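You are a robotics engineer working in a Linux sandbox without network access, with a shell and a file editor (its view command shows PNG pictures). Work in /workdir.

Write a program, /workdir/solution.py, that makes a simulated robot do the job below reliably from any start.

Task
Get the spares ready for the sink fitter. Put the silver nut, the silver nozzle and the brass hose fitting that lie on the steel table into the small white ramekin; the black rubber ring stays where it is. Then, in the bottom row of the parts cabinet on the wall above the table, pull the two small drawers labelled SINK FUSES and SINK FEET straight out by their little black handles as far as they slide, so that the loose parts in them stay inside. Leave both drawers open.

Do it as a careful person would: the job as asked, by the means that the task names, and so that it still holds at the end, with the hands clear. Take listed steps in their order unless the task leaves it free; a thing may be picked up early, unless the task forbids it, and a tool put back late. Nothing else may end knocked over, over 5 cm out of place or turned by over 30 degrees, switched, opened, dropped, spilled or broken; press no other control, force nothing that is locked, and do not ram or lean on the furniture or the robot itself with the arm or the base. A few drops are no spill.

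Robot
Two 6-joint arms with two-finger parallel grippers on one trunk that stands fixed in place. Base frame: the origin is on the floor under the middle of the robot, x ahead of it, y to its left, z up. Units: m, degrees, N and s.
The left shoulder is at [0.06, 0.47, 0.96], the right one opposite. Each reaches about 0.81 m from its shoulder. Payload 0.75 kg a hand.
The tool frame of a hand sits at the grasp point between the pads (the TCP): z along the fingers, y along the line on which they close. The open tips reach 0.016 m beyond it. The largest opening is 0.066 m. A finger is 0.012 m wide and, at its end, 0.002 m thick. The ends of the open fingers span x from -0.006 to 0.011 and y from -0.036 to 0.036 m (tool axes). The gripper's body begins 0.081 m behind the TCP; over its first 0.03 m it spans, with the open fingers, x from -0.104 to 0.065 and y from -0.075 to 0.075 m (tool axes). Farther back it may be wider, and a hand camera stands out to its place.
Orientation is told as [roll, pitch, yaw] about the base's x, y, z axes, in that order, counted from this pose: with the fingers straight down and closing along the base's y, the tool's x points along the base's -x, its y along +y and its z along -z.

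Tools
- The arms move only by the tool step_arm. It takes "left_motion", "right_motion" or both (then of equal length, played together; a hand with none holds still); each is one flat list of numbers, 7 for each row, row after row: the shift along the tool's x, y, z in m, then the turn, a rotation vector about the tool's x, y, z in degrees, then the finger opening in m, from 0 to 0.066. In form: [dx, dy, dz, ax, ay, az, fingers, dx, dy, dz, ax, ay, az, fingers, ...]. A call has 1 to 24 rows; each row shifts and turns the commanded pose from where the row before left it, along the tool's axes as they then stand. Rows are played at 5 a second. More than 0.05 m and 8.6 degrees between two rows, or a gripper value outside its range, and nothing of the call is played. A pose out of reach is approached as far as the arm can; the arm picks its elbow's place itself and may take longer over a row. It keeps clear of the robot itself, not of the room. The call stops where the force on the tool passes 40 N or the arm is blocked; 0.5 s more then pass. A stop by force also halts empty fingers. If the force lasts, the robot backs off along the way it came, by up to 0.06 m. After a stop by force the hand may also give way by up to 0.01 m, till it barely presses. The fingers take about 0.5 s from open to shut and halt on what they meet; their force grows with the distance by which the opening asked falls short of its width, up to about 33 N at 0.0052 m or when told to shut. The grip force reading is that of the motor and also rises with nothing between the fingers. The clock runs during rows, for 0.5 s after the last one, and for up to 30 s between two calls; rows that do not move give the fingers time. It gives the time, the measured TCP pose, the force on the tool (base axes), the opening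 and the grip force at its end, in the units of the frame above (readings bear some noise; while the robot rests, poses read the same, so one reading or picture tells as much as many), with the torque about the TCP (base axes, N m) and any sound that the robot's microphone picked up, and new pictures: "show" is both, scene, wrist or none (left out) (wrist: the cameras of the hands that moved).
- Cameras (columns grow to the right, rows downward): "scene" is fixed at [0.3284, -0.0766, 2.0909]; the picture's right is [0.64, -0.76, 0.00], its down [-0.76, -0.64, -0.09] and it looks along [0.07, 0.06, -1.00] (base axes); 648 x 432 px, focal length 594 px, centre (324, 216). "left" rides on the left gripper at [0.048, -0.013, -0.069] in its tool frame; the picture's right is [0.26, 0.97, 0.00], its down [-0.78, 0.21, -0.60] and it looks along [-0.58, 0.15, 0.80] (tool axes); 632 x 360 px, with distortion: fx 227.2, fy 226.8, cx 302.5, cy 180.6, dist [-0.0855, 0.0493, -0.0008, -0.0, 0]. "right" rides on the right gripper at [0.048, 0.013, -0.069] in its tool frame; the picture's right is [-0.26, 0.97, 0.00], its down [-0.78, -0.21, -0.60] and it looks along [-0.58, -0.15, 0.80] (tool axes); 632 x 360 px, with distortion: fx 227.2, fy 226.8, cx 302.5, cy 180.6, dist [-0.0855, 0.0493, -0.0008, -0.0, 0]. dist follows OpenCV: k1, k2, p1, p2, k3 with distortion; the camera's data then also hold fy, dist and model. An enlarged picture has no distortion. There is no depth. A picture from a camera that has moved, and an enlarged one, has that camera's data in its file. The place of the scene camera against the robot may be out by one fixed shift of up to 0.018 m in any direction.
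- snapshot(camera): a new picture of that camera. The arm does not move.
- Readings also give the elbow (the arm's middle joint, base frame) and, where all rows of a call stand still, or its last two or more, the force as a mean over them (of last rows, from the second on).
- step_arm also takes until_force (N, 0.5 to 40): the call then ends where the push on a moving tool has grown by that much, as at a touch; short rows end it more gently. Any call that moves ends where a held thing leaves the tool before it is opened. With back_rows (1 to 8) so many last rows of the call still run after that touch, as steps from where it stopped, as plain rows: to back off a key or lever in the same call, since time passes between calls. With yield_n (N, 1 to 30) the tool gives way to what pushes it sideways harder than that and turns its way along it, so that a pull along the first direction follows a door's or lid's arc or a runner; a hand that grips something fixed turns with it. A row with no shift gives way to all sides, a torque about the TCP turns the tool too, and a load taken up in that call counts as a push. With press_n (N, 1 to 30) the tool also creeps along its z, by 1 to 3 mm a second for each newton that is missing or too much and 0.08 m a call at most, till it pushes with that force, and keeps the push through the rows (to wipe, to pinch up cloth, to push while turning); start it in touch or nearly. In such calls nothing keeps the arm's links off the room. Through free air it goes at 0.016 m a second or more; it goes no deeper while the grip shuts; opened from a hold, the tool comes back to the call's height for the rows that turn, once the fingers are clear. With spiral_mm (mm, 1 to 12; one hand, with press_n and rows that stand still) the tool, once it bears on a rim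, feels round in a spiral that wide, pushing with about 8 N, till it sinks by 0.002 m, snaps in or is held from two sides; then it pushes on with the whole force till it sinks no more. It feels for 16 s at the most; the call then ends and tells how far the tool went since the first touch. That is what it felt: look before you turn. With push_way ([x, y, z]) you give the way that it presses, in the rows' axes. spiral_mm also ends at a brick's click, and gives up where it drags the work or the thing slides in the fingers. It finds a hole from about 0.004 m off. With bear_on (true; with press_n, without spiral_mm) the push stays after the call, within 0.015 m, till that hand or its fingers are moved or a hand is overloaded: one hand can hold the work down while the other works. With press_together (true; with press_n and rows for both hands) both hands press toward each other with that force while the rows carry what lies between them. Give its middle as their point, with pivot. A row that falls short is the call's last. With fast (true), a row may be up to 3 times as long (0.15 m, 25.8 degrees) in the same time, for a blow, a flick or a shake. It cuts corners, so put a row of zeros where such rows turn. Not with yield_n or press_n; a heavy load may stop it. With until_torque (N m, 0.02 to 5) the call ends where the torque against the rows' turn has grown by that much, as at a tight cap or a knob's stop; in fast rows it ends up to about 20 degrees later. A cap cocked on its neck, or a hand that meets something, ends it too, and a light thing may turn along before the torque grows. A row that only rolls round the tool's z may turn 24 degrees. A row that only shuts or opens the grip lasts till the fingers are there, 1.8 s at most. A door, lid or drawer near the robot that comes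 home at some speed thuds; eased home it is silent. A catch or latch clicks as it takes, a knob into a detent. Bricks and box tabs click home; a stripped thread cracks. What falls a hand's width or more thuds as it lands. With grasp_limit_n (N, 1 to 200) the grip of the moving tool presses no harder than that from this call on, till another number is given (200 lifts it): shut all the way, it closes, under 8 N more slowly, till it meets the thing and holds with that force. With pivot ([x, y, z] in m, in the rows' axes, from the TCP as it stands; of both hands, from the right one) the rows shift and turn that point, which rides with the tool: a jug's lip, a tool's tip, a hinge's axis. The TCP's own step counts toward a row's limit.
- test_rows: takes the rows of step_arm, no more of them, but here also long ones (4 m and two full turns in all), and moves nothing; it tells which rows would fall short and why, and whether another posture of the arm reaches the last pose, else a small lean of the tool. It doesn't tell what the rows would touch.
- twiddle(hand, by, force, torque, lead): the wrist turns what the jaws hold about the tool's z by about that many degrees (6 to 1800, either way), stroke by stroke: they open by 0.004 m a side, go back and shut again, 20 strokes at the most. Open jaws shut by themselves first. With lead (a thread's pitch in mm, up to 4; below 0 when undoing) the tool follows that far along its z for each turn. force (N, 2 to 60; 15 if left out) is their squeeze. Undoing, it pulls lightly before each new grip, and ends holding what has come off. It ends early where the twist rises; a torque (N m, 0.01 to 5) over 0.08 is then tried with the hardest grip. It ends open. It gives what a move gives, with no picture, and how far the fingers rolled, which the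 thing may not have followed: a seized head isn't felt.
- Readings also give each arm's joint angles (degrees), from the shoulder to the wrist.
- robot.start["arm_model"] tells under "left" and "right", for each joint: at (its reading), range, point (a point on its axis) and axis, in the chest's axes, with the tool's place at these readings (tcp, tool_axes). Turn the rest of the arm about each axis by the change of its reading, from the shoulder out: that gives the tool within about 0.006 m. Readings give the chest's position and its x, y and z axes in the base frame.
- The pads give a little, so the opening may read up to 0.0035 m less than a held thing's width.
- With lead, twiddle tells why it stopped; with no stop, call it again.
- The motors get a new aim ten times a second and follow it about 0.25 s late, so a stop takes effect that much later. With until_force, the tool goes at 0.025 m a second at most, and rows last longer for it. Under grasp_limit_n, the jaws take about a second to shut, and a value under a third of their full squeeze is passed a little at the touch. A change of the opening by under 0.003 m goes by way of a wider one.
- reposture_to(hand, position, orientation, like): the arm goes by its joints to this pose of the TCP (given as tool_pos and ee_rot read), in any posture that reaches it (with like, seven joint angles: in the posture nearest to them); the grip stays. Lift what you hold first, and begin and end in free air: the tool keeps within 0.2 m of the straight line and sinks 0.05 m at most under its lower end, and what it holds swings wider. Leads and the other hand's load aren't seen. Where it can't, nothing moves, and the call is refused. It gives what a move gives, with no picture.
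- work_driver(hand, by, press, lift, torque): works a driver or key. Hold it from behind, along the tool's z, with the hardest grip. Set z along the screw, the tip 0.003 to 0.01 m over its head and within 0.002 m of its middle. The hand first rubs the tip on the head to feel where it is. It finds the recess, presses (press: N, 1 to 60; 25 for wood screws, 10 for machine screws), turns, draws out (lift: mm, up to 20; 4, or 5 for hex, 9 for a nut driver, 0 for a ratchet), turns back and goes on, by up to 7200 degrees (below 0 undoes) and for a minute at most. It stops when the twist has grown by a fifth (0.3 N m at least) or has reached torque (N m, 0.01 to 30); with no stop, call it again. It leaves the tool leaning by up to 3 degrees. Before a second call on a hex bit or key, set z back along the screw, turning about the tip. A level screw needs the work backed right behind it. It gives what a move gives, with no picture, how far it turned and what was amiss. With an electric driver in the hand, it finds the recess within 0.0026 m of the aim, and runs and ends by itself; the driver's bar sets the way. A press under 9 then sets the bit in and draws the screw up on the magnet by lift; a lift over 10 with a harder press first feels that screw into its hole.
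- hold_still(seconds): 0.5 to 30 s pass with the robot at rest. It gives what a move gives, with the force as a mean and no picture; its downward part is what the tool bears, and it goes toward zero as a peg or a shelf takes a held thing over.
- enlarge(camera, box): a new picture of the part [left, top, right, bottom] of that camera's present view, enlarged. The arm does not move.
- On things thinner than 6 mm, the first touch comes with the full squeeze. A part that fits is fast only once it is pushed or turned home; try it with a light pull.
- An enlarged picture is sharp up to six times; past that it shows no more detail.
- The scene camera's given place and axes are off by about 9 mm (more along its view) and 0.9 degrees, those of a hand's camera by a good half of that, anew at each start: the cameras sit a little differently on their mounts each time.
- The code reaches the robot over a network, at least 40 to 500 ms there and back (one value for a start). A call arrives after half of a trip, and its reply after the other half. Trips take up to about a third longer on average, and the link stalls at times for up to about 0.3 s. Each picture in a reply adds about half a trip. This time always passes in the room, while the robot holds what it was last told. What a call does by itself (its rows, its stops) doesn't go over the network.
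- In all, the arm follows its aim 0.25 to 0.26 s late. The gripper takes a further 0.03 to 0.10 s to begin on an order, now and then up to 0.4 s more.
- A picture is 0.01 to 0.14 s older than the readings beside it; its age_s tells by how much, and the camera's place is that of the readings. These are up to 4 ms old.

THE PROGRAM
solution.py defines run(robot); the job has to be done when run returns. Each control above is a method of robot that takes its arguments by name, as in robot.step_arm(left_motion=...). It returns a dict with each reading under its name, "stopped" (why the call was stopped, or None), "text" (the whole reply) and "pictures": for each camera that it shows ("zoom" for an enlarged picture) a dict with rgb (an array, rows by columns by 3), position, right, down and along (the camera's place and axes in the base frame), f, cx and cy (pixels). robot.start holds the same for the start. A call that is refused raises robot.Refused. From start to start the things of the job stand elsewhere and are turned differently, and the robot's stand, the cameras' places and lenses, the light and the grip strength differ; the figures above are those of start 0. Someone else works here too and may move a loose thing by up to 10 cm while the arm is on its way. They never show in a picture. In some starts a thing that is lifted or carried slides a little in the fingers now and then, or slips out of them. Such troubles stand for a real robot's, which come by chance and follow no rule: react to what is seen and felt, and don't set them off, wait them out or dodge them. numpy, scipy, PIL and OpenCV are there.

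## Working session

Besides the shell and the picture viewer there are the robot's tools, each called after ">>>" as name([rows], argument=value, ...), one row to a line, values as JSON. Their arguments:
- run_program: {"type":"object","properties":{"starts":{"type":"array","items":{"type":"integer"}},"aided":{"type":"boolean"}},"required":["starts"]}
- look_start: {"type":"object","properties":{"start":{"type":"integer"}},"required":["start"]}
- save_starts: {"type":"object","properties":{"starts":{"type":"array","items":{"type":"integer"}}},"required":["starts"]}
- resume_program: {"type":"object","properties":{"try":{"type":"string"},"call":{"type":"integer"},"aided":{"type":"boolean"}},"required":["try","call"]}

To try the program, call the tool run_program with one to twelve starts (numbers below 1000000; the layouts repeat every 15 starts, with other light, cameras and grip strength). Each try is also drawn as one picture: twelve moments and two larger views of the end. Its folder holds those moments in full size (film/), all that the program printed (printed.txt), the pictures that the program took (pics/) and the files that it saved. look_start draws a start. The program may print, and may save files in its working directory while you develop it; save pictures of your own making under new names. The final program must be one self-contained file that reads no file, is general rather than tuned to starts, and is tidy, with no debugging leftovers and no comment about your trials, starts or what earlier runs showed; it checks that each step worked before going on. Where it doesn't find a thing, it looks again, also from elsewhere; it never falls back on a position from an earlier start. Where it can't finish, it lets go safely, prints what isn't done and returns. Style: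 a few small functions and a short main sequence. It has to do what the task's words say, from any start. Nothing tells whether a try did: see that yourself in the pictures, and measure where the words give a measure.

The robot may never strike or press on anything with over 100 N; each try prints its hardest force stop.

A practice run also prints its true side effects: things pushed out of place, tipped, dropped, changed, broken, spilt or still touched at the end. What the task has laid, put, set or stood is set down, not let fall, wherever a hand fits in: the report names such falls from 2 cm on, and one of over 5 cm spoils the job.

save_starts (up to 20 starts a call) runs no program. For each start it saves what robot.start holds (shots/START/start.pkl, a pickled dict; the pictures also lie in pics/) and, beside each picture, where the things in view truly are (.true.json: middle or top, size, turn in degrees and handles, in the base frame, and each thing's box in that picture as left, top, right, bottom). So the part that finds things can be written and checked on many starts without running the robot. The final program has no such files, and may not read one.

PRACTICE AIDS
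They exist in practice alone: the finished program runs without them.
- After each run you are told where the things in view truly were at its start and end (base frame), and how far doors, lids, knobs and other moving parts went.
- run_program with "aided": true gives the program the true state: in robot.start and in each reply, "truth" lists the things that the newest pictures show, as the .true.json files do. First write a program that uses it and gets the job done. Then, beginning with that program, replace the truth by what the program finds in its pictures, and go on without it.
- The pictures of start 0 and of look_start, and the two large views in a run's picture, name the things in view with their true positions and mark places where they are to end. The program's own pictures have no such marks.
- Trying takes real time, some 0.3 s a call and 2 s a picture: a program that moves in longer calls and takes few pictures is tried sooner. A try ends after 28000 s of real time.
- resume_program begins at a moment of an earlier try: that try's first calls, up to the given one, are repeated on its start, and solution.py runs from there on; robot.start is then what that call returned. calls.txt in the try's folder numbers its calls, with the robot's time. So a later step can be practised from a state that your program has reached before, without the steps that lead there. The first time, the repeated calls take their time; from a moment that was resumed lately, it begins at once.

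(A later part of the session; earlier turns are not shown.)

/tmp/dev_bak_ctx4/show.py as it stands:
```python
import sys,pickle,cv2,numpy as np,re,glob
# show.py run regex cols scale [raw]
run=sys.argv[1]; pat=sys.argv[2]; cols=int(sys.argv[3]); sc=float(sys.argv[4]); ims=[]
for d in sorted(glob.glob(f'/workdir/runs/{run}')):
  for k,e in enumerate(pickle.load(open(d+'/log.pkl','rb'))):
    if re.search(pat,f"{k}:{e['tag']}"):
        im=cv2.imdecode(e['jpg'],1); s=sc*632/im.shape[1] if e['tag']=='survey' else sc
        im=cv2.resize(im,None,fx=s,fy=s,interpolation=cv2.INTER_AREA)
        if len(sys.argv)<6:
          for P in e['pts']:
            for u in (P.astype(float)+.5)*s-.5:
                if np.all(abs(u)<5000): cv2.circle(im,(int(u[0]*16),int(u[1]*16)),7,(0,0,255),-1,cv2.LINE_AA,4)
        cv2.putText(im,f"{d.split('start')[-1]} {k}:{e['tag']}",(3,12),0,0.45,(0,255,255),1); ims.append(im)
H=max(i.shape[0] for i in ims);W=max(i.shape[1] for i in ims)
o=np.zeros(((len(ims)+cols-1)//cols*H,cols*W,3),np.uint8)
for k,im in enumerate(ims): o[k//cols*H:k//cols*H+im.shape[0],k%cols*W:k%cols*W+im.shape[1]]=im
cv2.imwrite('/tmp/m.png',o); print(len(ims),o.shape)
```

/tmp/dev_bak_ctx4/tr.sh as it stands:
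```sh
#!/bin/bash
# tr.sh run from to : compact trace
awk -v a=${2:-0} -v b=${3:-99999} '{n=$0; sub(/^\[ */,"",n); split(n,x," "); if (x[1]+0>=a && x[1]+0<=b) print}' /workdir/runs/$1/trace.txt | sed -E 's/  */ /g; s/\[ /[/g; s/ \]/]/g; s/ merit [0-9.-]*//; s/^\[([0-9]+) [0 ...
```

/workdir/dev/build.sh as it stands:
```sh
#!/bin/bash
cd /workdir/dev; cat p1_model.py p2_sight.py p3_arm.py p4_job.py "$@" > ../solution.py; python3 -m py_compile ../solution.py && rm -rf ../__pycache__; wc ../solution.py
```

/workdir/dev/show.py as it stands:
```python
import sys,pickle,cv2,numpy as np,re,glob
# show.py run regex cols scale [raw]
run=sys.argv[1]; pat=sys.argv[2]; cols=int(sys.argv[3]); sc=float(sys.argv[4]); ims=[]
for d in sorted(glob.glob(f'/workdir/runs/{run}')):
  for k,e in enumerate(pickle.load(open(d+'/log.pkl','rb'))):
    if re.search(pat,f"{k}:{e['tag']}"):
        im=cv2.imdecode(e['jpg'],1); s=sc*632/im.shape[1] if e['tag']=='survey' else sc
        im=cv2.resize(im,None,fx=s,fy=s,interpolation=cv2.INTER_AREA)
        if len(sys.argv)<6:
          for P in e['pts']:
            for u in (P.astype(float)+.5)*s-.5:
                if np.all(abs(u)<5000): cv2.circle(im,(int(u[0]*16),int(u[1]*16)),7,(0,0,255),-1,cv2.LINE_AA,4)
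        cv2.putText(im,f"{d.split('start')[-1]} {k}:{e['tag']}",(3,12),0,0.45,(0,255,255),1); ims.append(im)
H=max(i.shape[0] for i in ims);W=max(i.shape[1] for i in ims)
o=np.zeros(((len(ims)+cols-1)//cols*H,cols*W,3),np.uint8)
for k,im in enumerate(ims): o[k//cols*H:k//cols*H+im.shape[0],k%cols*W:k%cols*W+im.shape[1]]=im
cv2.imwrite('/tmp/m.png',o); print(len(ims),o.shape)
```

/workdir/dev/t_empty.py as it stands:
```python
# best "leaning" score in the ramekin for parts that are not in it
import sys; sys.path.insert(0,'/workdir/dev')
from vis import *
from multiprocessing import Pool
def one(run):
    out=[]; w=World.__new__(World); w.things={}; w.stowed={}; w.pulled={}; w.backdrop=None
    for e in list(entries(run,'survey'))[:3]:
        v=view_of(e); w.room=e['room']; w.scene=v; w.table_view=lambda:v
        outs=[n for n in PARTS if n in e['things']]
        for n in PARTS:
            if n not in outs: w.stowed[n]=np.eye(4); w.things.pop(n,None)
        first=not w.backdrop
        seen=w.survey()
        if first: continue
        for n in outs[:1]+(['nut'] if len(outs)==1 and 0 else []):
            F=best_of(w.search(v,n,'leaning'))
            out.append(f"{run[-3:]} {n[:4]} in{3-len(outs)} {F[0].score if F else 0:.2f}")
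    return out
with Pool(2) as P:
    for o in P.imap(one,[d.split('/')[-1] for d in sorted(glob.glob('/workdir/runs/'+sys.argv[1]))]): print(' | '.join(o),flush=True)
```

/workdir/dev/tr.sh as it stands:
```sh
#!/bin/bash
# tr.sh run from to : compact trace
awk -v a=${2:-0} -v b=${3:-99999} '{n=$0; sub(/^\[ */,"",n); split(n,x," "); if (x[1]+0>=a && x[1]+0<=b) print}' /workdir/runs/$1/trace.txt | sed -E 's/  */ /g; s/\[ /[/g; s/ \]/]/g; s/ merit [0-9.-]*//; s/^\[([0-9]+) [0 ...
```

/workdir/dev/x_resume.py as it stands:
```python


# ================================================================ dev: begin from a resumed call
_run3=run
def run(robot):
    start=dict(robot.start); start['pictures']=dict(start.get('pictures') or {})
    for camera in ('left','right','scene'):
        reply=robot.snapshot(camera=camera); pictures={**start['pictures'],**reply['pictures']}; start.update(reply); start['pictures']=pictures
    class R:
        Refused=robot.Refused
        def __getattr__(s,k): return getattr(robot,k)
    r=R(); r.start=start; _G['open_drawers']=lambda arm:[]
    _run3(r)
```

```bash
cd /workdir/dev; ./tr.sh 036_start9 | grep -vE "pause|settle|calibrate|hose tail \[|drain seal" | cut -c1-220
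```

```text
0 room [542.1 -228.7 0] 44.6
7 survey#0 cpu 6s rame 0.63 e[-5 -4]; ring 0.67; nut 0.53 e[-0 -4]; hose 0.57 e[-9 -3]; nozz 0.58 e[-4 -4]
8 fingers 0.0100 moved [-1.1 1.9 -0.8] lead [1.1 -1.9 0.8] F [2.0, -1.8, -2.3] w 0.0101 bend 108
9 travel left at [684.3 119.8 965.3] pitch 40 q [-31 60 34 11 37 -14] miss [-1.6 3 -12.3] lead [5.2 -1.6 5.8] F [-24.8, 14.1, -1.2] w 0.0101 bend 35
10 find#1 ramekin r40 score 0.64 shift [8.6 14 0.4] tilt 3.5
10 spot True offsets [-1.2 0.1 0 2.2 -0.4 1.1] shift [-3 -3.7 -0.3]
10 == take_hold left ['nut']
11 fingers 0.0460 moved [0.5 1 1.4] lead [4.3 -1 5.1] F [-22.9, 12.7, -1.5] w 0.0465 bend 35
13 travel left at [507.7 15.6 975.1] pitch 60 q [-45 51 40 1 60 -8] miss [0.6 -1.2 -1.7] lead [-0.2 -0.3 22.7] F [21.6, -21.8, 1.4] w 0.0465 bend 39
14 find#3 nut r20 score 0.68 shift [-6.7 0.9 -3.2] tilt 0.6
14 spot True offsets [-1 0.1 0 3.1 -0.6 0.1] shift [-2.9 -8.4 3.1]
15 travel left at [476.8 -21.3 948.5] pitch 40 q [-48 43 69 -5 19 3] miss [0.1 0.9 1.3] lead [0.6 -2.9 21.6] F [14.8, -16.4, -1.2] w 0.0465 bend 69
17 track#4 nut r16 score 0.60 shift [3.7 0.8 0] tilt 1.1
20 track#5 nut r8 score 0.51 shift [-0.7 0.1 0.6] tilt 0.8
24 track#6 nut r4 score 0.49 shift [-1.1 -0.2 0.2] tilt 1.1
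25 fingers 0.0230 moved [0.2 0.6 1.3] lead [2.8 -2.8 12.9] F [0.0, 1.0, -0.9] w 0.0235 bend 54
27 fingers 0.0000 moved [-0.3 0.1 0] lead [1.8 -0.6 -5.4] F [-8.1, 11.3, 2.4] w 0.0142 bend 54
27 picked offsets [-1 0.2 -0.1 3.3 -1 -0.2] shift [-5.9 -7.7 0.5]
34 survey#7 cpu 1s rame 0.59 e[-7 -4]
35 == put_in_ramekin left []
35 release plan fall 23 slot [-12.8 6.7] held [18.7 0 19] at [707.7 49.5 936.1] pitch 15 q [-34 72 31 75 13 -81]
35 detour via [7 1 -10 -24 8 -5] least gap 19
37 travel left at [712.5 47.1 962.4] pitch 15 q [-34 72 25 54 15 -60] miss [-1 -0.7 4.2] lead [1.8 -3 3.7] F [-5.3, 6.4, 5.3] w 0.0142 bend 26
38 track#8 ramekin r12 score 0.68 shift [9.6 2.1 0.8] tilt 0.9
39 load#9 nut r10 score 0.57 shift [-0.1 -0.2 0.3] tilt 23.9
39 release plan fall 23 slot [-12.9 6.8] held [18.3 -0.1 18.8] at [707.8 49.7 936.1] pitch 15 q [-34 75 25 63 14 -69]
40 travel left at [712.6 47.3 961.9] pitch 15 q [-34 76 18 43 18 -48] miss [-0.6 3.7 -3.2] lead [3.6 -0.7 5.8] F [-12.1, 12.1, 6.4] w 0.0142 bend 21
42 track#10 ramekin r10 score 0.77 shift [-1.5 2.4 0.3] tilt 0.5
45 lower miss [-1.7 0 0.2] lead [2.1 -1.2 21.2] F [8.8, -7.1, -6.8] w 0.0142 bend 28
45 LETGO nut believed [-17.6 8] gap 23 tilt 24 true [-16 7] gap 22 tilt 24
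46 fingers 0.0232 moved [0.3 1 -1.1] lead [1.8 -2.2 22.3] F [7.0, -6.5, -6.1] w 0.0235 bend 28
49 travel left at [148.3 204.9 1058.3] pitch 73 q [-70 -16 107 -0 74 0] miss [0.8 -4 21.7] lead [-2.3 0.7 -1.2] F [5.1, -10.9, 6.0] w 0.0235 bend 104
56 survey#11 cpu 8s rame 0.58 e[-6 -4]; ring 0.67; nut 0.42 IN e[2 -4]; hose 0.57 e[-9 -3]; nozz 0.58 e[-6 -4]
57 fingers 0.0100 moved [-1.7 1.9 -1.6] lead [-0.5 -1.2 0.3] F [1.3, -3.6, -1.2] w 0.0103 bend 105
58 travel left at [678.6 121.9 958.4] pitch 35 q [-29 58 42 9 28 -15] miss [-4.1 0.6 -21.9] lead [6.4 -2.2 5.4] F [-22.3, 12.5, 0.9] w 0.0103 bend 44
59 find#12 ramekin r20 score 0.59 shift [2.8 -3.7 -0.8] tilt 1.8
59 spot True offsets [-0.5 0.2 0.7 4 -2.3 -1.1] shift [-18.2 -11.1 5.2]
59 == take_hold left ['nozzle']
60 fingers 0.0460 moved [0.2 1 1.4] lead [5.1 -2.1 4.9] F [-13.6, 6.8, 2.0] w 0.0458 bend 44
61 travel left at [559 37.1 973.9] pitch 55 q [-40 56 33 -0 58 -5] miss [1.3 0.9 -8.3] lead [-0 -4.3 34.2] F [-0.8, 2.2, -9.6] w 0.0458 bend 34
62 find#13 nozzle r20 score 0.66 shift [-0.5 1.2 0.9] tilt 0.7
62 spot True offsets [-0.6 0.2 0.6 3.8 -2.1 -0.9] shift [-16.1 -11.4 4.1]
63 travel left at [534 -3.1 946.6] pitch 35 q [-42 48 61 -11 17 9] miss [0.2 -2.3 4.5] lead [0.5 -2.7 26] F [18.6, -17.2, -2.5] w 0.0458 bend 61
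65 track#14 nozzle r16 score 0.61 shift [0.6 0.6 -0.4] tilt 0.4
68 track#15 nozzle r8 score 0.57 shift [-0.4 -0.1 -0.1] tilt 0.3
72 track#16 nozzle r4 score 0.57 shift [0.3 -0.3 -0.2] tilt 0.9
78 track#17 nozzle r4 score 0.55 shift [0 0 0.1] tilt 0.6
84 track#18 nozzle r4 score 0.58 shift [0 -0.3 -0.2] tilt 0.7
85 fingers 0.0000 moved [-0.5 1.4 0.8] lead [3.8 -3.4 17.2] F [0.5, -1.0, 0.2] w 0.0124 bend 43
85 picked offsets [-0.8 0.3 0.4 4.1 -1.9 -1.3] shift [-14.9 -9 4.4]
90 TRUTH MOVED cartridge fuse [-2 -2 85] tilt 0
92 survey#19 cpu 1s rame 0.58 e[-4 -4]
93 == put_in_ramekin left []
93 release plan fall 20 slot [-12.2 14.4] held [22.4 -0 22.8] at [705 58.3 936.1] pitch 15 q [-33 72 31 77 13 -82]
93 detour via [2 0 -5 -14 2 -4] least gap 20
94 travel left at [709.8 53.5 964.8] pitch 15 q [-34 73 24 51 16 -56] miss [-0.4 -0.3 1] lead [3.1 -0.4 6.2] F [-10.8, 9.5, 8.1] w 0.0124 bend 25
95 track#20 ramekin r12 score 0.68 shift [-0.4 2.2 0.8] tilt 0.3
96 load#21 nozzle r10 score 0.52 shift [-0.4 0.3 -0.2] tilt 18.6
96 release plan fall 20 slot [-12.6 14.5] held [23 -0 22.1] at [705.4 58 936.1] pitch 15 q [-33 72 31 78 13 -84]
97 travel left at [710.2 53.2 964.8] pitch 15 q [-33 72 25 52 15 -57] miss [-0.3 2 -1.9] lead [1.1 -0.1 37] F [15.7, -17.2, -12.7] w 0.0124 bend 26
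99 track#22 ramekin r10 score 0.73 shift [0.1 -0.1 -0] tilt 0.5
103 lower miss [-0.7 0.1 -3.2] lead [2.8 -0.5 20.9] F [-3.9, 1.8, 1.1] w 0.0124 bend 31
103 LETGO nozzle believed [-16.9 16.2] gap 17 tilt 18 true [-16 15] gap 17 tilt 20
104 TRUTH MOVED wash arm nut [5 -6 0] tilt 0
104 fingers 0.0214 moved [0.9 1.1 1.3] lead [1.9 -1.7 19.5] F [1.2, 0.1, -2.5] w 0.0216 bend 31
107 travel left at [148.6 206.5 1058] pitch 73 q [-70 -16 107 -0 74 0] miss [-2.2 1.1 15.5] lead [1.2 1.3 0.3] F [5.5, -10.9, 5.9] w 0.0216 bend 106
114 survey#23 cpu 41s rame 0.58 e[-6 -4]; ring 0.66; nut 0.44 IN e[0 -3]; hose 0.57 e[-8 -3] | MISSING ['nozzle']
114 == take_hold right ['hose fitting']
115 fingers 0.0460 moved [0 0.2 0.4] lead [0 -0.2 -0.4] F [2.8, 3.4, 3.7] w 0.046 bend 107
117 travel right at [514.7 -55.3 998.1] pitch 65 q [40 50 36 6 70 -15] miss [-0.8 1.2 -9.1] lead [2.9 -1.2 2.5] F [-22.3, -18.6, -7.3] w 0.046 bend 36
118 find#25 hose fitting r40 score 0.58 shift [-1 0.4 -1.5] tilt 4.7
118 spot True offsets [0.9 0.1 0.1 -3.3 0.8 -0.9] shift [-1 5.1 0.6]
120 travel right at [564.9 -120.1 961.5] pitch 40 q [33 37 76 5 16 -1] miss [-1.1 1.5 -2.3] lead [0.6 -3.7 20.3] F [18.6, 13.0, -1.1] w 0.046 bend 76
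122 track#27 hose fitting r16 score 0.62 shift [4.2 8.5 -0.6] tilt 2.6
125 track#28 hose fitting r8 score 0.60 shift [0.4 0.1 0] tilt 0.6
128 track#29 hose fitting r4 score 0.56 shift [0.2 0.1 0.2] tilt 0.8
134 track#30 hose fitting r4 score 0.54 shift [0.2 0.1 0.1] tilt 0.6
140 track#31 hose fitting r4 score 0.55 shift [-0.3 -0.1 -0.1] tilt 0.6
144 track#32 hose fitting r4 score 0.56 shift [0 -0.1 -0.1] tilt 0.5
145 fingers 0.0000 moved [1.5 -0.1 1.4] lead [1.2 -0.5 13.4] F [2.8, 1.5, 0.9] w 0.0117 bend 60
145 picked offsets [0.6 0.1 0.6 -2.7 0.1 -5.1] shift [-7.3 -0.5 2.2]
150 TRUTH MOVED cartridge fuse [2 2 -85] tilt 0
150 TRUTH MOVED cartridge fuse [-2 -2 85] tilt 0
150 TRUTH MOVED levelling foot [-12 -13 85] tilt 0
152 survey#33 cpu 1s rame 0.58 e[-6 -4]
153 == pass_on right []
154 load#34 hose fitting r10 score 0.59 shift [-1.5 0.1 0.2] tilt 1.3
155 travel right at [576.7 -26.4 972.3] pitch 40 q [38 51 48 11 30 -6] miss [1 -0.7 2.2] lead [0.5 1.4 2.8] F [-22.0, -16.5, -4.5] w 0.0117 bend 48
155 == set_down right []
159 lower miss [2 1 5.7] lead [-0.1 -2.3 9] F [11.4, 7.0, 1.9] w 0.0113 bend 53
159 LETGO hose fitting believed [-148.7 -60.1] gap -3 tilt 0 true [-147 -61] gap -5 tilt 0
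160 fingers 0.0203 moved [-0.2 0 -0.1] lead [0.1 -2.3 9.1] F [5.2, 2.2, 0.9] w 0.0205 bend 53
162 travel right at [149.2 -223.7 1054.2] pitch 76 q [70 -16 107 0 74 -0] miss [1.5 -2.7 11.9] lead [-1.1 -2.4 -0.2] F [6.0, 10.4, 5.1] w 0.0205 bend 107
169 survey#35 cpu 46s rame 0.58 e[-5 -4]; ring 0.67; nut 0.44 IN e[2 -3]; hose 0.52 e[-8 -4] | MISSING ['nozzle']
170 fingers 0.0100 moved [-2.3 3.9 0.8] lead [3.6 -2.6 -0.5] F [-1.5, 3.7, -5.4] w 0.0088 bend 106
171 travel left at [679.7 122 958.4] pitch 35 q [-29 58 41 9 28 -14] miss [3.5 10.1 -30.4] lead [5.2 -1.1 6.7] F [-23.6, 13.3, 0.7] w 0.0088 bend 42
172 find#36 ramekin r20 score 0.73 shift [-3.3 2.5 1] tilt 1.5
172 spot True offsets [-1.1 0.4 0.4 4.2 -2 -1.6] shift [-9.7 -10.2 3.4]
172 == take_hold left ['hose fitting']
173 fingers 0.0460 moved [0.1 1.1 1.4] lead [4 -0.9 6.1] F [-13.2, 6.6, 2.4] w 0.0458 bend 42
174 travel left at [566.6 56.5 980.9] pitch 55 q [-38 52 39 -0 56 -6] miss [1.3 -0.3 -3.5] lead [-1 -1.7 30.3] F [1.2, -1.0, -7.8] w 0.0458 bend 38
175 find#37 hose fitting r20 score 0.63 shift [7 -2.7 -1.3] tilt 0.7
175 spot True offsets [-1.1 0.3 0.4 4 -2 -1.3] shift [-15.5 -7 4.2]
176 travel left at [542.7 15.5 956.6] pitch 35 q [-40 47 62 -9 17 8] miss [0.3 1.9 2.3] lead [-1.2 -2.1 24.9] F [20.8, -16.0, -2.0] w 0.0458 bend 63
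178 track#38 hose fitting r16 score 0.63 shift [1 -0.2 -0.6] tilt 0.3
181 track#39 hose fitting r8 score 0.62 shift [-0.5 -0.6 0.2] tilt 0.2
184 track#40 hose fitting r4 score 0.62 shift [-0.2 0.2 0.3] tilt 0.0
188 track#41 hose fitting r4 score 0.61 shift [0.1 0.1 0.1] tilt 0.2
189 fingers 0.0000 moved [-1.4 -0.8 1.1] lead [3.6 -1.9 16.6] F [4.4, -3.9, 0.0] w 0.0116 bend 44
189 picked offsets [-1.1 0.1 0.6 4 -1.9 -1.4] shift [-15.3 -6.8 3.8]
194 TRUTH MOVED cartridge fuse [2 2 -85] tilt 0
194 TRUTH MOVED levelling foot [12 13 -85] tilt 0
194 TRUTH MOVED cartridge fuse [-2 -2 85] tilt 0
196 survey#42 cpu 1s rame 0.60 e[-5 -4]
197 == put_in_ramekin left []
197 release plan fall 20 slot [-14 -6.6] held [31.3 -0.1 29.7] at [700.3 39.2 946.3] pitch 15 q [-35 75 23 59 17 -65]
197 detour via [7 5 -11 -24 -3 -4] least gap 21
198 travel left at [706.3 40.4 975.7] pitch 15 q [-35 75 16 41 20 -45] miss [-1.2 -0.4 5.1] lead [0.5 -4.2 3.5] F [-8.5, 10.4, 5.0] w 0.0116 bend 17
199 track#43 ramekin r12 score 0.73 shift [-0.8 1.8 -0.3] tilt 1.5
200 load#44 hose fitting r10 score 0.60 shift [-1.4 0.3 -0.3] tilt 20.7
200 release plan fall 20 slot [-14 -6.6] held [32 -0.3 28.4] at [701.6 38.8 946.6] pitch 15 q [-35 75 24 60 16 -65]
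201 travel left at [707.6 40 976] pitch 15 q [-35 75 17 41 20 -46] miss [0.1 1.4 1.1] lead [-0.2 0.2 32.7] F [16.4, -17.8, -8.7] w 0.0116 bend 18
203 track#45 ramekin r10 score 0.62 shift [-3.1 -0.6 0.8] tilt 1.0
206 lower miss [-1 0.1 2.8] lead [2.4 -0.8 20.1] F [1.8, -1.4, -2.7] w 0.0116 bend 26
206 LETGO hose fitting believed [-20.8 -4] gap 22 tilt 21 true [-20 -5] gap 21 tilt 21
207 TRUTH MOVED rinse nozzle [2 3 0] tilt 32
207 fingers 0.0206 moved [0.3 -0 0.4] lead [2.1 -0.8 19.7] F [-1.6, 1.1, -1.3] w 0.0204 bend 26
210 travel left at [149.4 209.1 1057.4] pitch 73 q [-70 -16 107 -0 74 -0] miss [-2.5 -2.4 17.3] lead [-0.7 0.3 -0.4] F [5.8, -10.5, 6.3] w 0.0204 bend 105
217 survey#46 cpu 79s rame 0.58 e[-7 -4]; ring 0.67; hose 0.41 IN t29 e[4 -4]; nozz 0.35 IN t31 e[-6 -4] | MISSING ['nut']
217 PRINT Not done: SINK FUSES is not fully open; SINK FEET is not fully open.
217 cpu 237 MB 365
```

```bash
cd /workdir/dev; python3 show.py '036_start9' 'ramekin|load' 4 0.6
```

```text
13 (856, 1516, 3)
```

View /tmp/m.png

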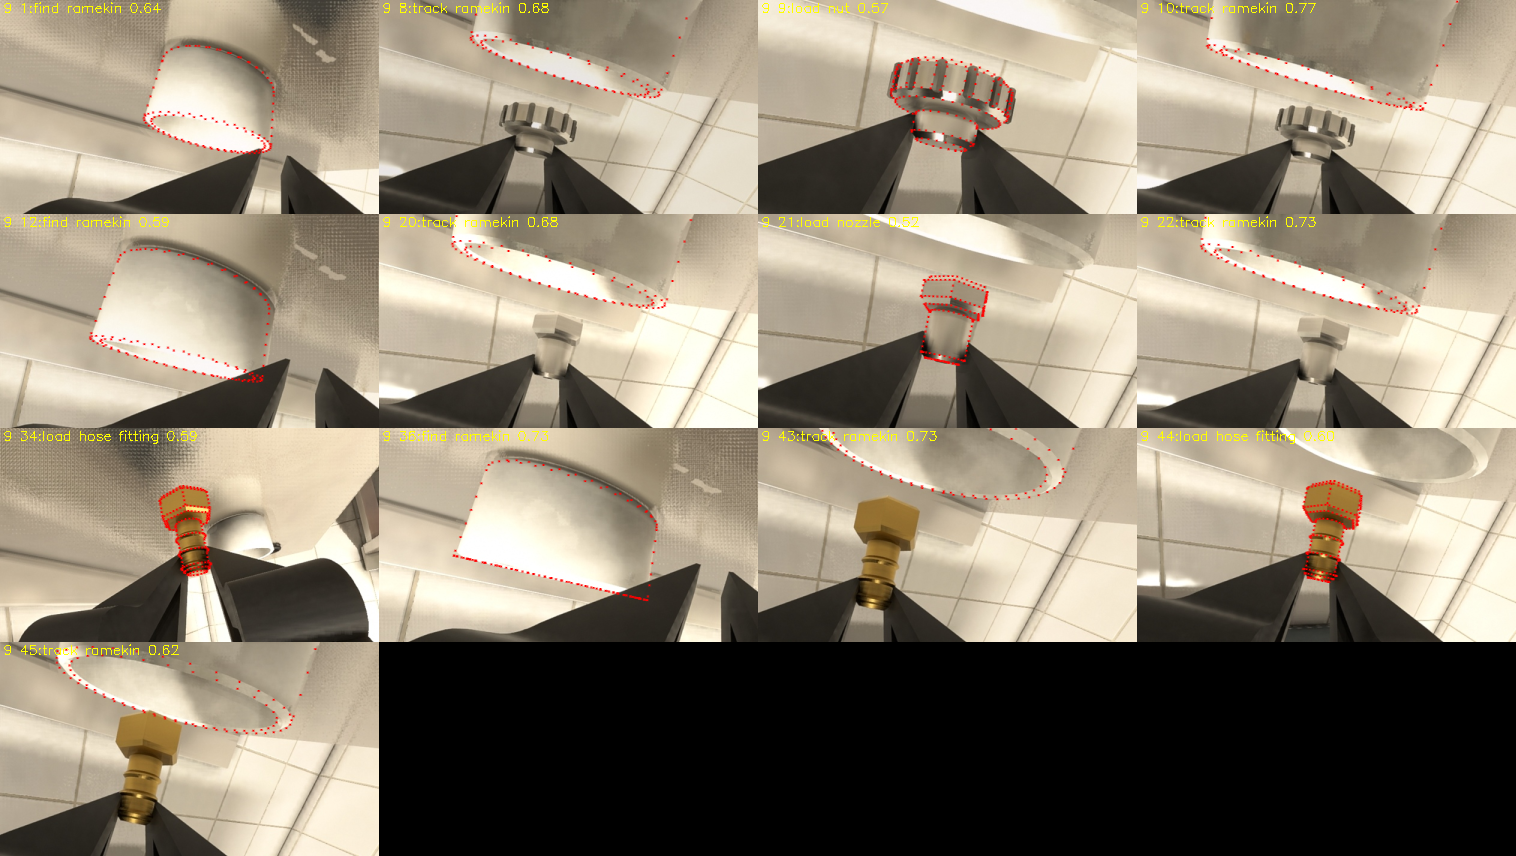

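```bash
cd /workdir/dev; export OMP_NUM_THREADS=1 OPENBLAS_NUM_THREADS=1; for t in nut nozzle "hose fitting"; do echo == $t; python3 t_far.py "$t" 0.73 45; done
```

```text
== nut
48 [0.557 0.592 0.655 0.669 0.715]
== nozzle
9 315 r768 u,n [243.  65.]  nut:l g45/b48 p40 f7 b36 | noz:r>l g30/b23 p45 f16 b38 | hos:r>l g40/b60 p40 f7 b42
13 270 r732 u,n [212.  58.]  nut:r g55/b107 p30 f10 b33 | noz:r g25/b36 p35 f17 b38 | hos:r g40/b77 p35 f7 b33
69 [0.609 0.659 0.713 0.72  0.768]
== hose fitting
4 0 r830 u,n [298. -33.]  nut:l g60/b41 p55 f1 b38 | noz:r g40/b76 p30 f15 b42 | hos:NONE(grip)
4 45 r758 u,n [291.  43.]  nut:l g60/b41 p55 f1 b38 | noz:r g40/b76 p30 f15 b42 | hos:l g25/b38 p55 f1 b35
4 315 r796 u,n [249. -93.]  nut:l g60/b41 p55 f1 b38 | noz:r g40/b76 p30 f15 b42 | hos:NONE(grip)
7 0 r787 u,n [296. -35.]  nut:l g50/b70 p45 f2 b34 | noz:l g50/b60 p50 f17 b36 | hos:NONE(grip)
7 270 r752 u,n [ 204. -142.]  nut:l g50/b70 p45 f2 b34 | noz:l g50/b60 p50 f17 b36 | hos:NONE(grip)
7 315 r810 u,n [ 272. -108.]  nut:l g50/b70 p45 f2 b34 | noz:l g50/b60 p50 f17 b36 | hos:NONE(grip)
9 0 r762 u,n [240.  81.]  nut:l g45/b48 p40 f7 b36 | noz:l g35/b45 p45 f16 b39 | hos:r>l g25/b35 p45 f4 b33
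9 315 r770 u,n [234.   5.]  nut:l g45/b48 p40 f7 b36 | noz:l g35/b45 p45 f16 b39 | hos:r>l g25/b30 p45 f4 b33
12 0 r732 u,n [209. -21.]  nut:r g55/b103 p50 f1 b38 | noz:l g50/b40 p50 f1 b65 | hos:r g35/b41 p55 f1 b38
12 315 r766 u,n [230. -95.]  nut:r g55/b103 p50 f1 b38 | noz:l g50/b40 p50 f1 b65 | hos:r g25/b33 p50 f2 b47
86 [0.618 0.679 0.742 0.769 0.83 ]
```

```bash
cd /workdir/dev; ./tr.sh 034_start10 | grep -B2 -A2 -E "STOP" | cut -c1-230 | head -70; for d in ../runs/02[789]_* ../runs/03[014]_*; do n=$(grep -c STOP $d/trace.txt 2>/dev/null); [ "$n" != 0 ] && echo $d $n; done
```

```text
238 pause moved [0.2 -0 0]
239 track#55 ramekin r10 score 0.58 shift [0.3 -0.3 0.5] tilt 0.7
240 STOP stopped in row 5 (right hand): the force on the tool passed its limit at 40 N (the readings are from after the stop); the commanded pose is now the measured one | 
242 lower miss [-0.1 1.5 28.7] lead [0.5 -0.2 21.9] F [-4.7, -3.5, -7.9] w 0.0124 bend 33
243 release plan fall 17 slot [-15.5 -11.1] held [21.4 -0.2 23.9] at [541 92.2 934.2] pitch 35 q [49 64 35 3 27 3]
--
246 load#57 nozzle r10 score 0.51 shift [0.2 0.1 -0] tilt 5.3
246 release plan fall 18 slot [-14.5 -10.5] held [21.3 -0.3 24.2] at [538.8 91.9 934.8] pitch 30 q [52 62 40 -31 22 42]
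247 STOP stopped in row 4 (right hand): the force on the tool passed its limit at 40 N (the readings are from after the stop); the commanded pose is now the measured one | 
247 travel right at [543.6 95.5 966.3] pitch 30 q [52 63 34 -23 27 33] miss [2.5 0.4 -4.2] lead [0 0 0] F [-17.6, -17.8, -4.3] w 0.0124 bend 27
248 STOP stopped in row 4 (right hand): the force on the tool passed its limit at 40 N (the readings are from after the stop); the commanded pose is now the measured one | 
248 settle None calls 1 miss [2.3 0.2 -4.7] deg 10.1 lead [0 0 0] F [-16.6, -19.3, -3.6] w 0.0124 bend 27
249 pause moved [0.1 0.1 0.3]
250 track#58 ramekin r10 score 0.57 shift [-0.5 -0 0.4] tilt 0.1
251 STOP stopped in row 5 (right hand): the force on the tool passed its limit at 40 N (the readings are from after the stop); the commanded pose is now the measured one | 
252 STOP stopped in row 5 (right hand): the force on the tool passed its limit at 40 N (the readings are from after the stop); the commanded pose is now the measured one | 
253 lower miss [4.1 6 25.8] lead [0.7 -0.3 8.3] F [-11.9, -14.1, -6.7] w 0.0124 bend 28
254 release plan fall 18 slot [-14.5 -10.5] held [21.3 -0.3 24.2] at [538.8 91.9 934.8] pitch 30 q [52 62 40 -31 22 42]
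255 STOP stopped in row 4 (right hand): the force on the tool passed its limit at 40 N (the readings are from after the stop); the commanded pose is now the measured one | 
255 travel right at [543.6 95.5 966.3] pitch 30 q [52 62 34 -24 27 33] miss [3.6 3.3 -2.2] lead [0 0 0] F [-7.2, -6.9, -2.7] w 0.0124 bend 25
256 track#59 ramekin r12 score 0.64 shift [0.4 0.1 0.2] tilt 0.8
257 load#60 nozzle r10 score 0.46 shift [-0.2 -0.1 0.2] tilt 5.3
257 release plan fall 17 slot [-15.2 -11.2] held [21.3 -0.5 24.1] at [540.9 92.2 934.2] pitch 35 q [49 64 35 3 27 2]
258 STOP stopped in row 4 (right hand): the force on the tool passed its limit at 40 N (the readings are from after the stop); the commanded pose is now the measured one | 
258 travel right at [545.7 95.8 966.1] pitch 35 q [49 65 27 3 34 2] miss [1 -0.2 0.6] lead [0 0 0] F [-20.0, -23.8, -4.5] w 0.0124 bend 26
258 settle None calls 0 miss [1 -0.2 0.6] deg 1.2 lead [0 0 0] F [-20.0, -23.8, -4.5] w 0.0124 bend 26
259 pause moved [-1.2 1.2 1.9]
260 track#61 ramekin r10 score 0.60 shift [-0.3 -0.1 -0.6] tilt 0.1
261 STOP stopped in row 6 (right hand): the force on the tool passed its limit at 40 N (the readings are from after the stop); the commanded pose is now the measured one | 
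262 STOP stopped in row 6 (right hand): the force on the tool passed its limit at 40 N (the readings are from after the stop); the commanded pose is now the measured one | 
265 lower miss [-0.2 -0.4 -0.3] lead [-0.6 0 9] F [7.3, 8.0, -1.7] w 0.0124 bend 35
265 LETGO nozzle believed [-16.1 -12.5] gap 17 tilt 5 true [-16 -13] gap 15 tilt 5
../runs/027_start305 1
../runs/027_start307 1
../runs/028_start605 1
../runs/029_start610 4
../runs/029_start613 1
../runs/031_start631 1
../runs/034_start10 9
```

```bash
cd /workdir/dev; for d in ../runs/034_* ../runs/035_*; do echo -n "$d: "; grep -E "survey" $d/trace.txt | grep -v ring | sed -E 's/.*cpu [0-9]+s//; s/  */ /g' | tr '\n' ';'; echo; done; ls t_false.py t_empty.py; sed -n 1,30p t_false.py
```

```text
../runs/034_start1:  rame 0.64 e[ 6. -10.]; rame 0.61 e[ 6. -10.]; rame 0.62 e[ 6. -10.];
../runs/034_start10:  rame 0.52 e[ 7. -0.]; | MISSING ['ramekin']; rame 0.64 e[8. 0.]; rame 0.54 e[ 6. -1.]; rame 0.62 e[ 8. -0.];
../runs/034_start12:  rame 0.56 e[-20. 2.]; rame 0.57 e[-20. 2.]; rame 0.57 e[-19. 2.]; rame 0.57 e[-20. 2.]; rame 0.56 e[-19. 2.];
../runs/034_start3:  rame 0.68 e[-8. -1.]; rame 0.66 e[-8. -1.]; rame 0.65 e[-8. -1.];
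../runs/034_start4:  rame 0.64 e[-1. -7.]; rame 0.63 e[-1. -7.]; rame 0.62 e[-1. -7.]; rame 0.62 e[-1. -7.];
../runs/034_start6:  rame 0.67 e[ 1. -16.]; rame 0.71 e[ 3. -14.]; rame 0.66 e[ 2. -15.];
../runs/034_start7:  rame 0.63 e[-2. 14.]; rame 0.63 e[-3. 15.]; rame 0.65 e[-2. 14.]; rame 0.65 e[-2. 14.];
../runs/034_start9:  rame 0.58 e[-9. -6.];
../runs/035_start9:  rame 0.53 e[-4. -4.]; rame 0.46 e[-6. -5.]; rame 0.55 e[-4. -4.]; | MISSING ['ramekin'];
t_empty.py
t_false.py
# over-rim pictures: score of the ramekin track when the guess is displaced (ramekin moved by someone)
import sys; sys.path.insert(0,'/workdir/dev')
from vis import *
class A:
    def look(s,*a): return s.v
a=A(); R=[]; rnd=np.random.default_rng(1)
for e in entries(sys.argv[1],'^[0-9]+:track ramekin '):
    a.v=view_of(e); g=e['fit']; sh=SHAPES['ramekin']
    t=track(a,'ramekin',e['guess'],0.012,3).score
    for d in (0.02,0.03,0.045,0.06,0.08):
        an=rnd.uniform(0,6.3); off=frame([d*np.cos(an),d*np.sin(an),0])@g
        f=track(a,'ramekin',off,0.012,3); R.append((d,t,f.score,length((f.pose-g)[:3,3])))
R=np.array(R); print('true',np.percentile(R[:,1],[0,5,25,50]).round(2))
for d in np.unique(R[:,0]):
    r=R[(R[:,0]==d)&(R[:,3]>0.006)]; print(d,len(r),np.percentile(r[:,2],[50,90,97,100]).round(2))
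```

```bash
cd /workdir/dev; mkdir -p old/v19; cp p?_*.py old/v19/; awk 'length>120{print FILENAME": "FNR}' p?_*.py; python3 -m pyflakes <(cat p1_model.py p2_sight.py p3_arm.py p4_job.py) 2>&1 | head; ./build.sh x_log.py
```

```text
python3.13: No module named pyflakes
 1485  8956 76652 ../solution.py
```

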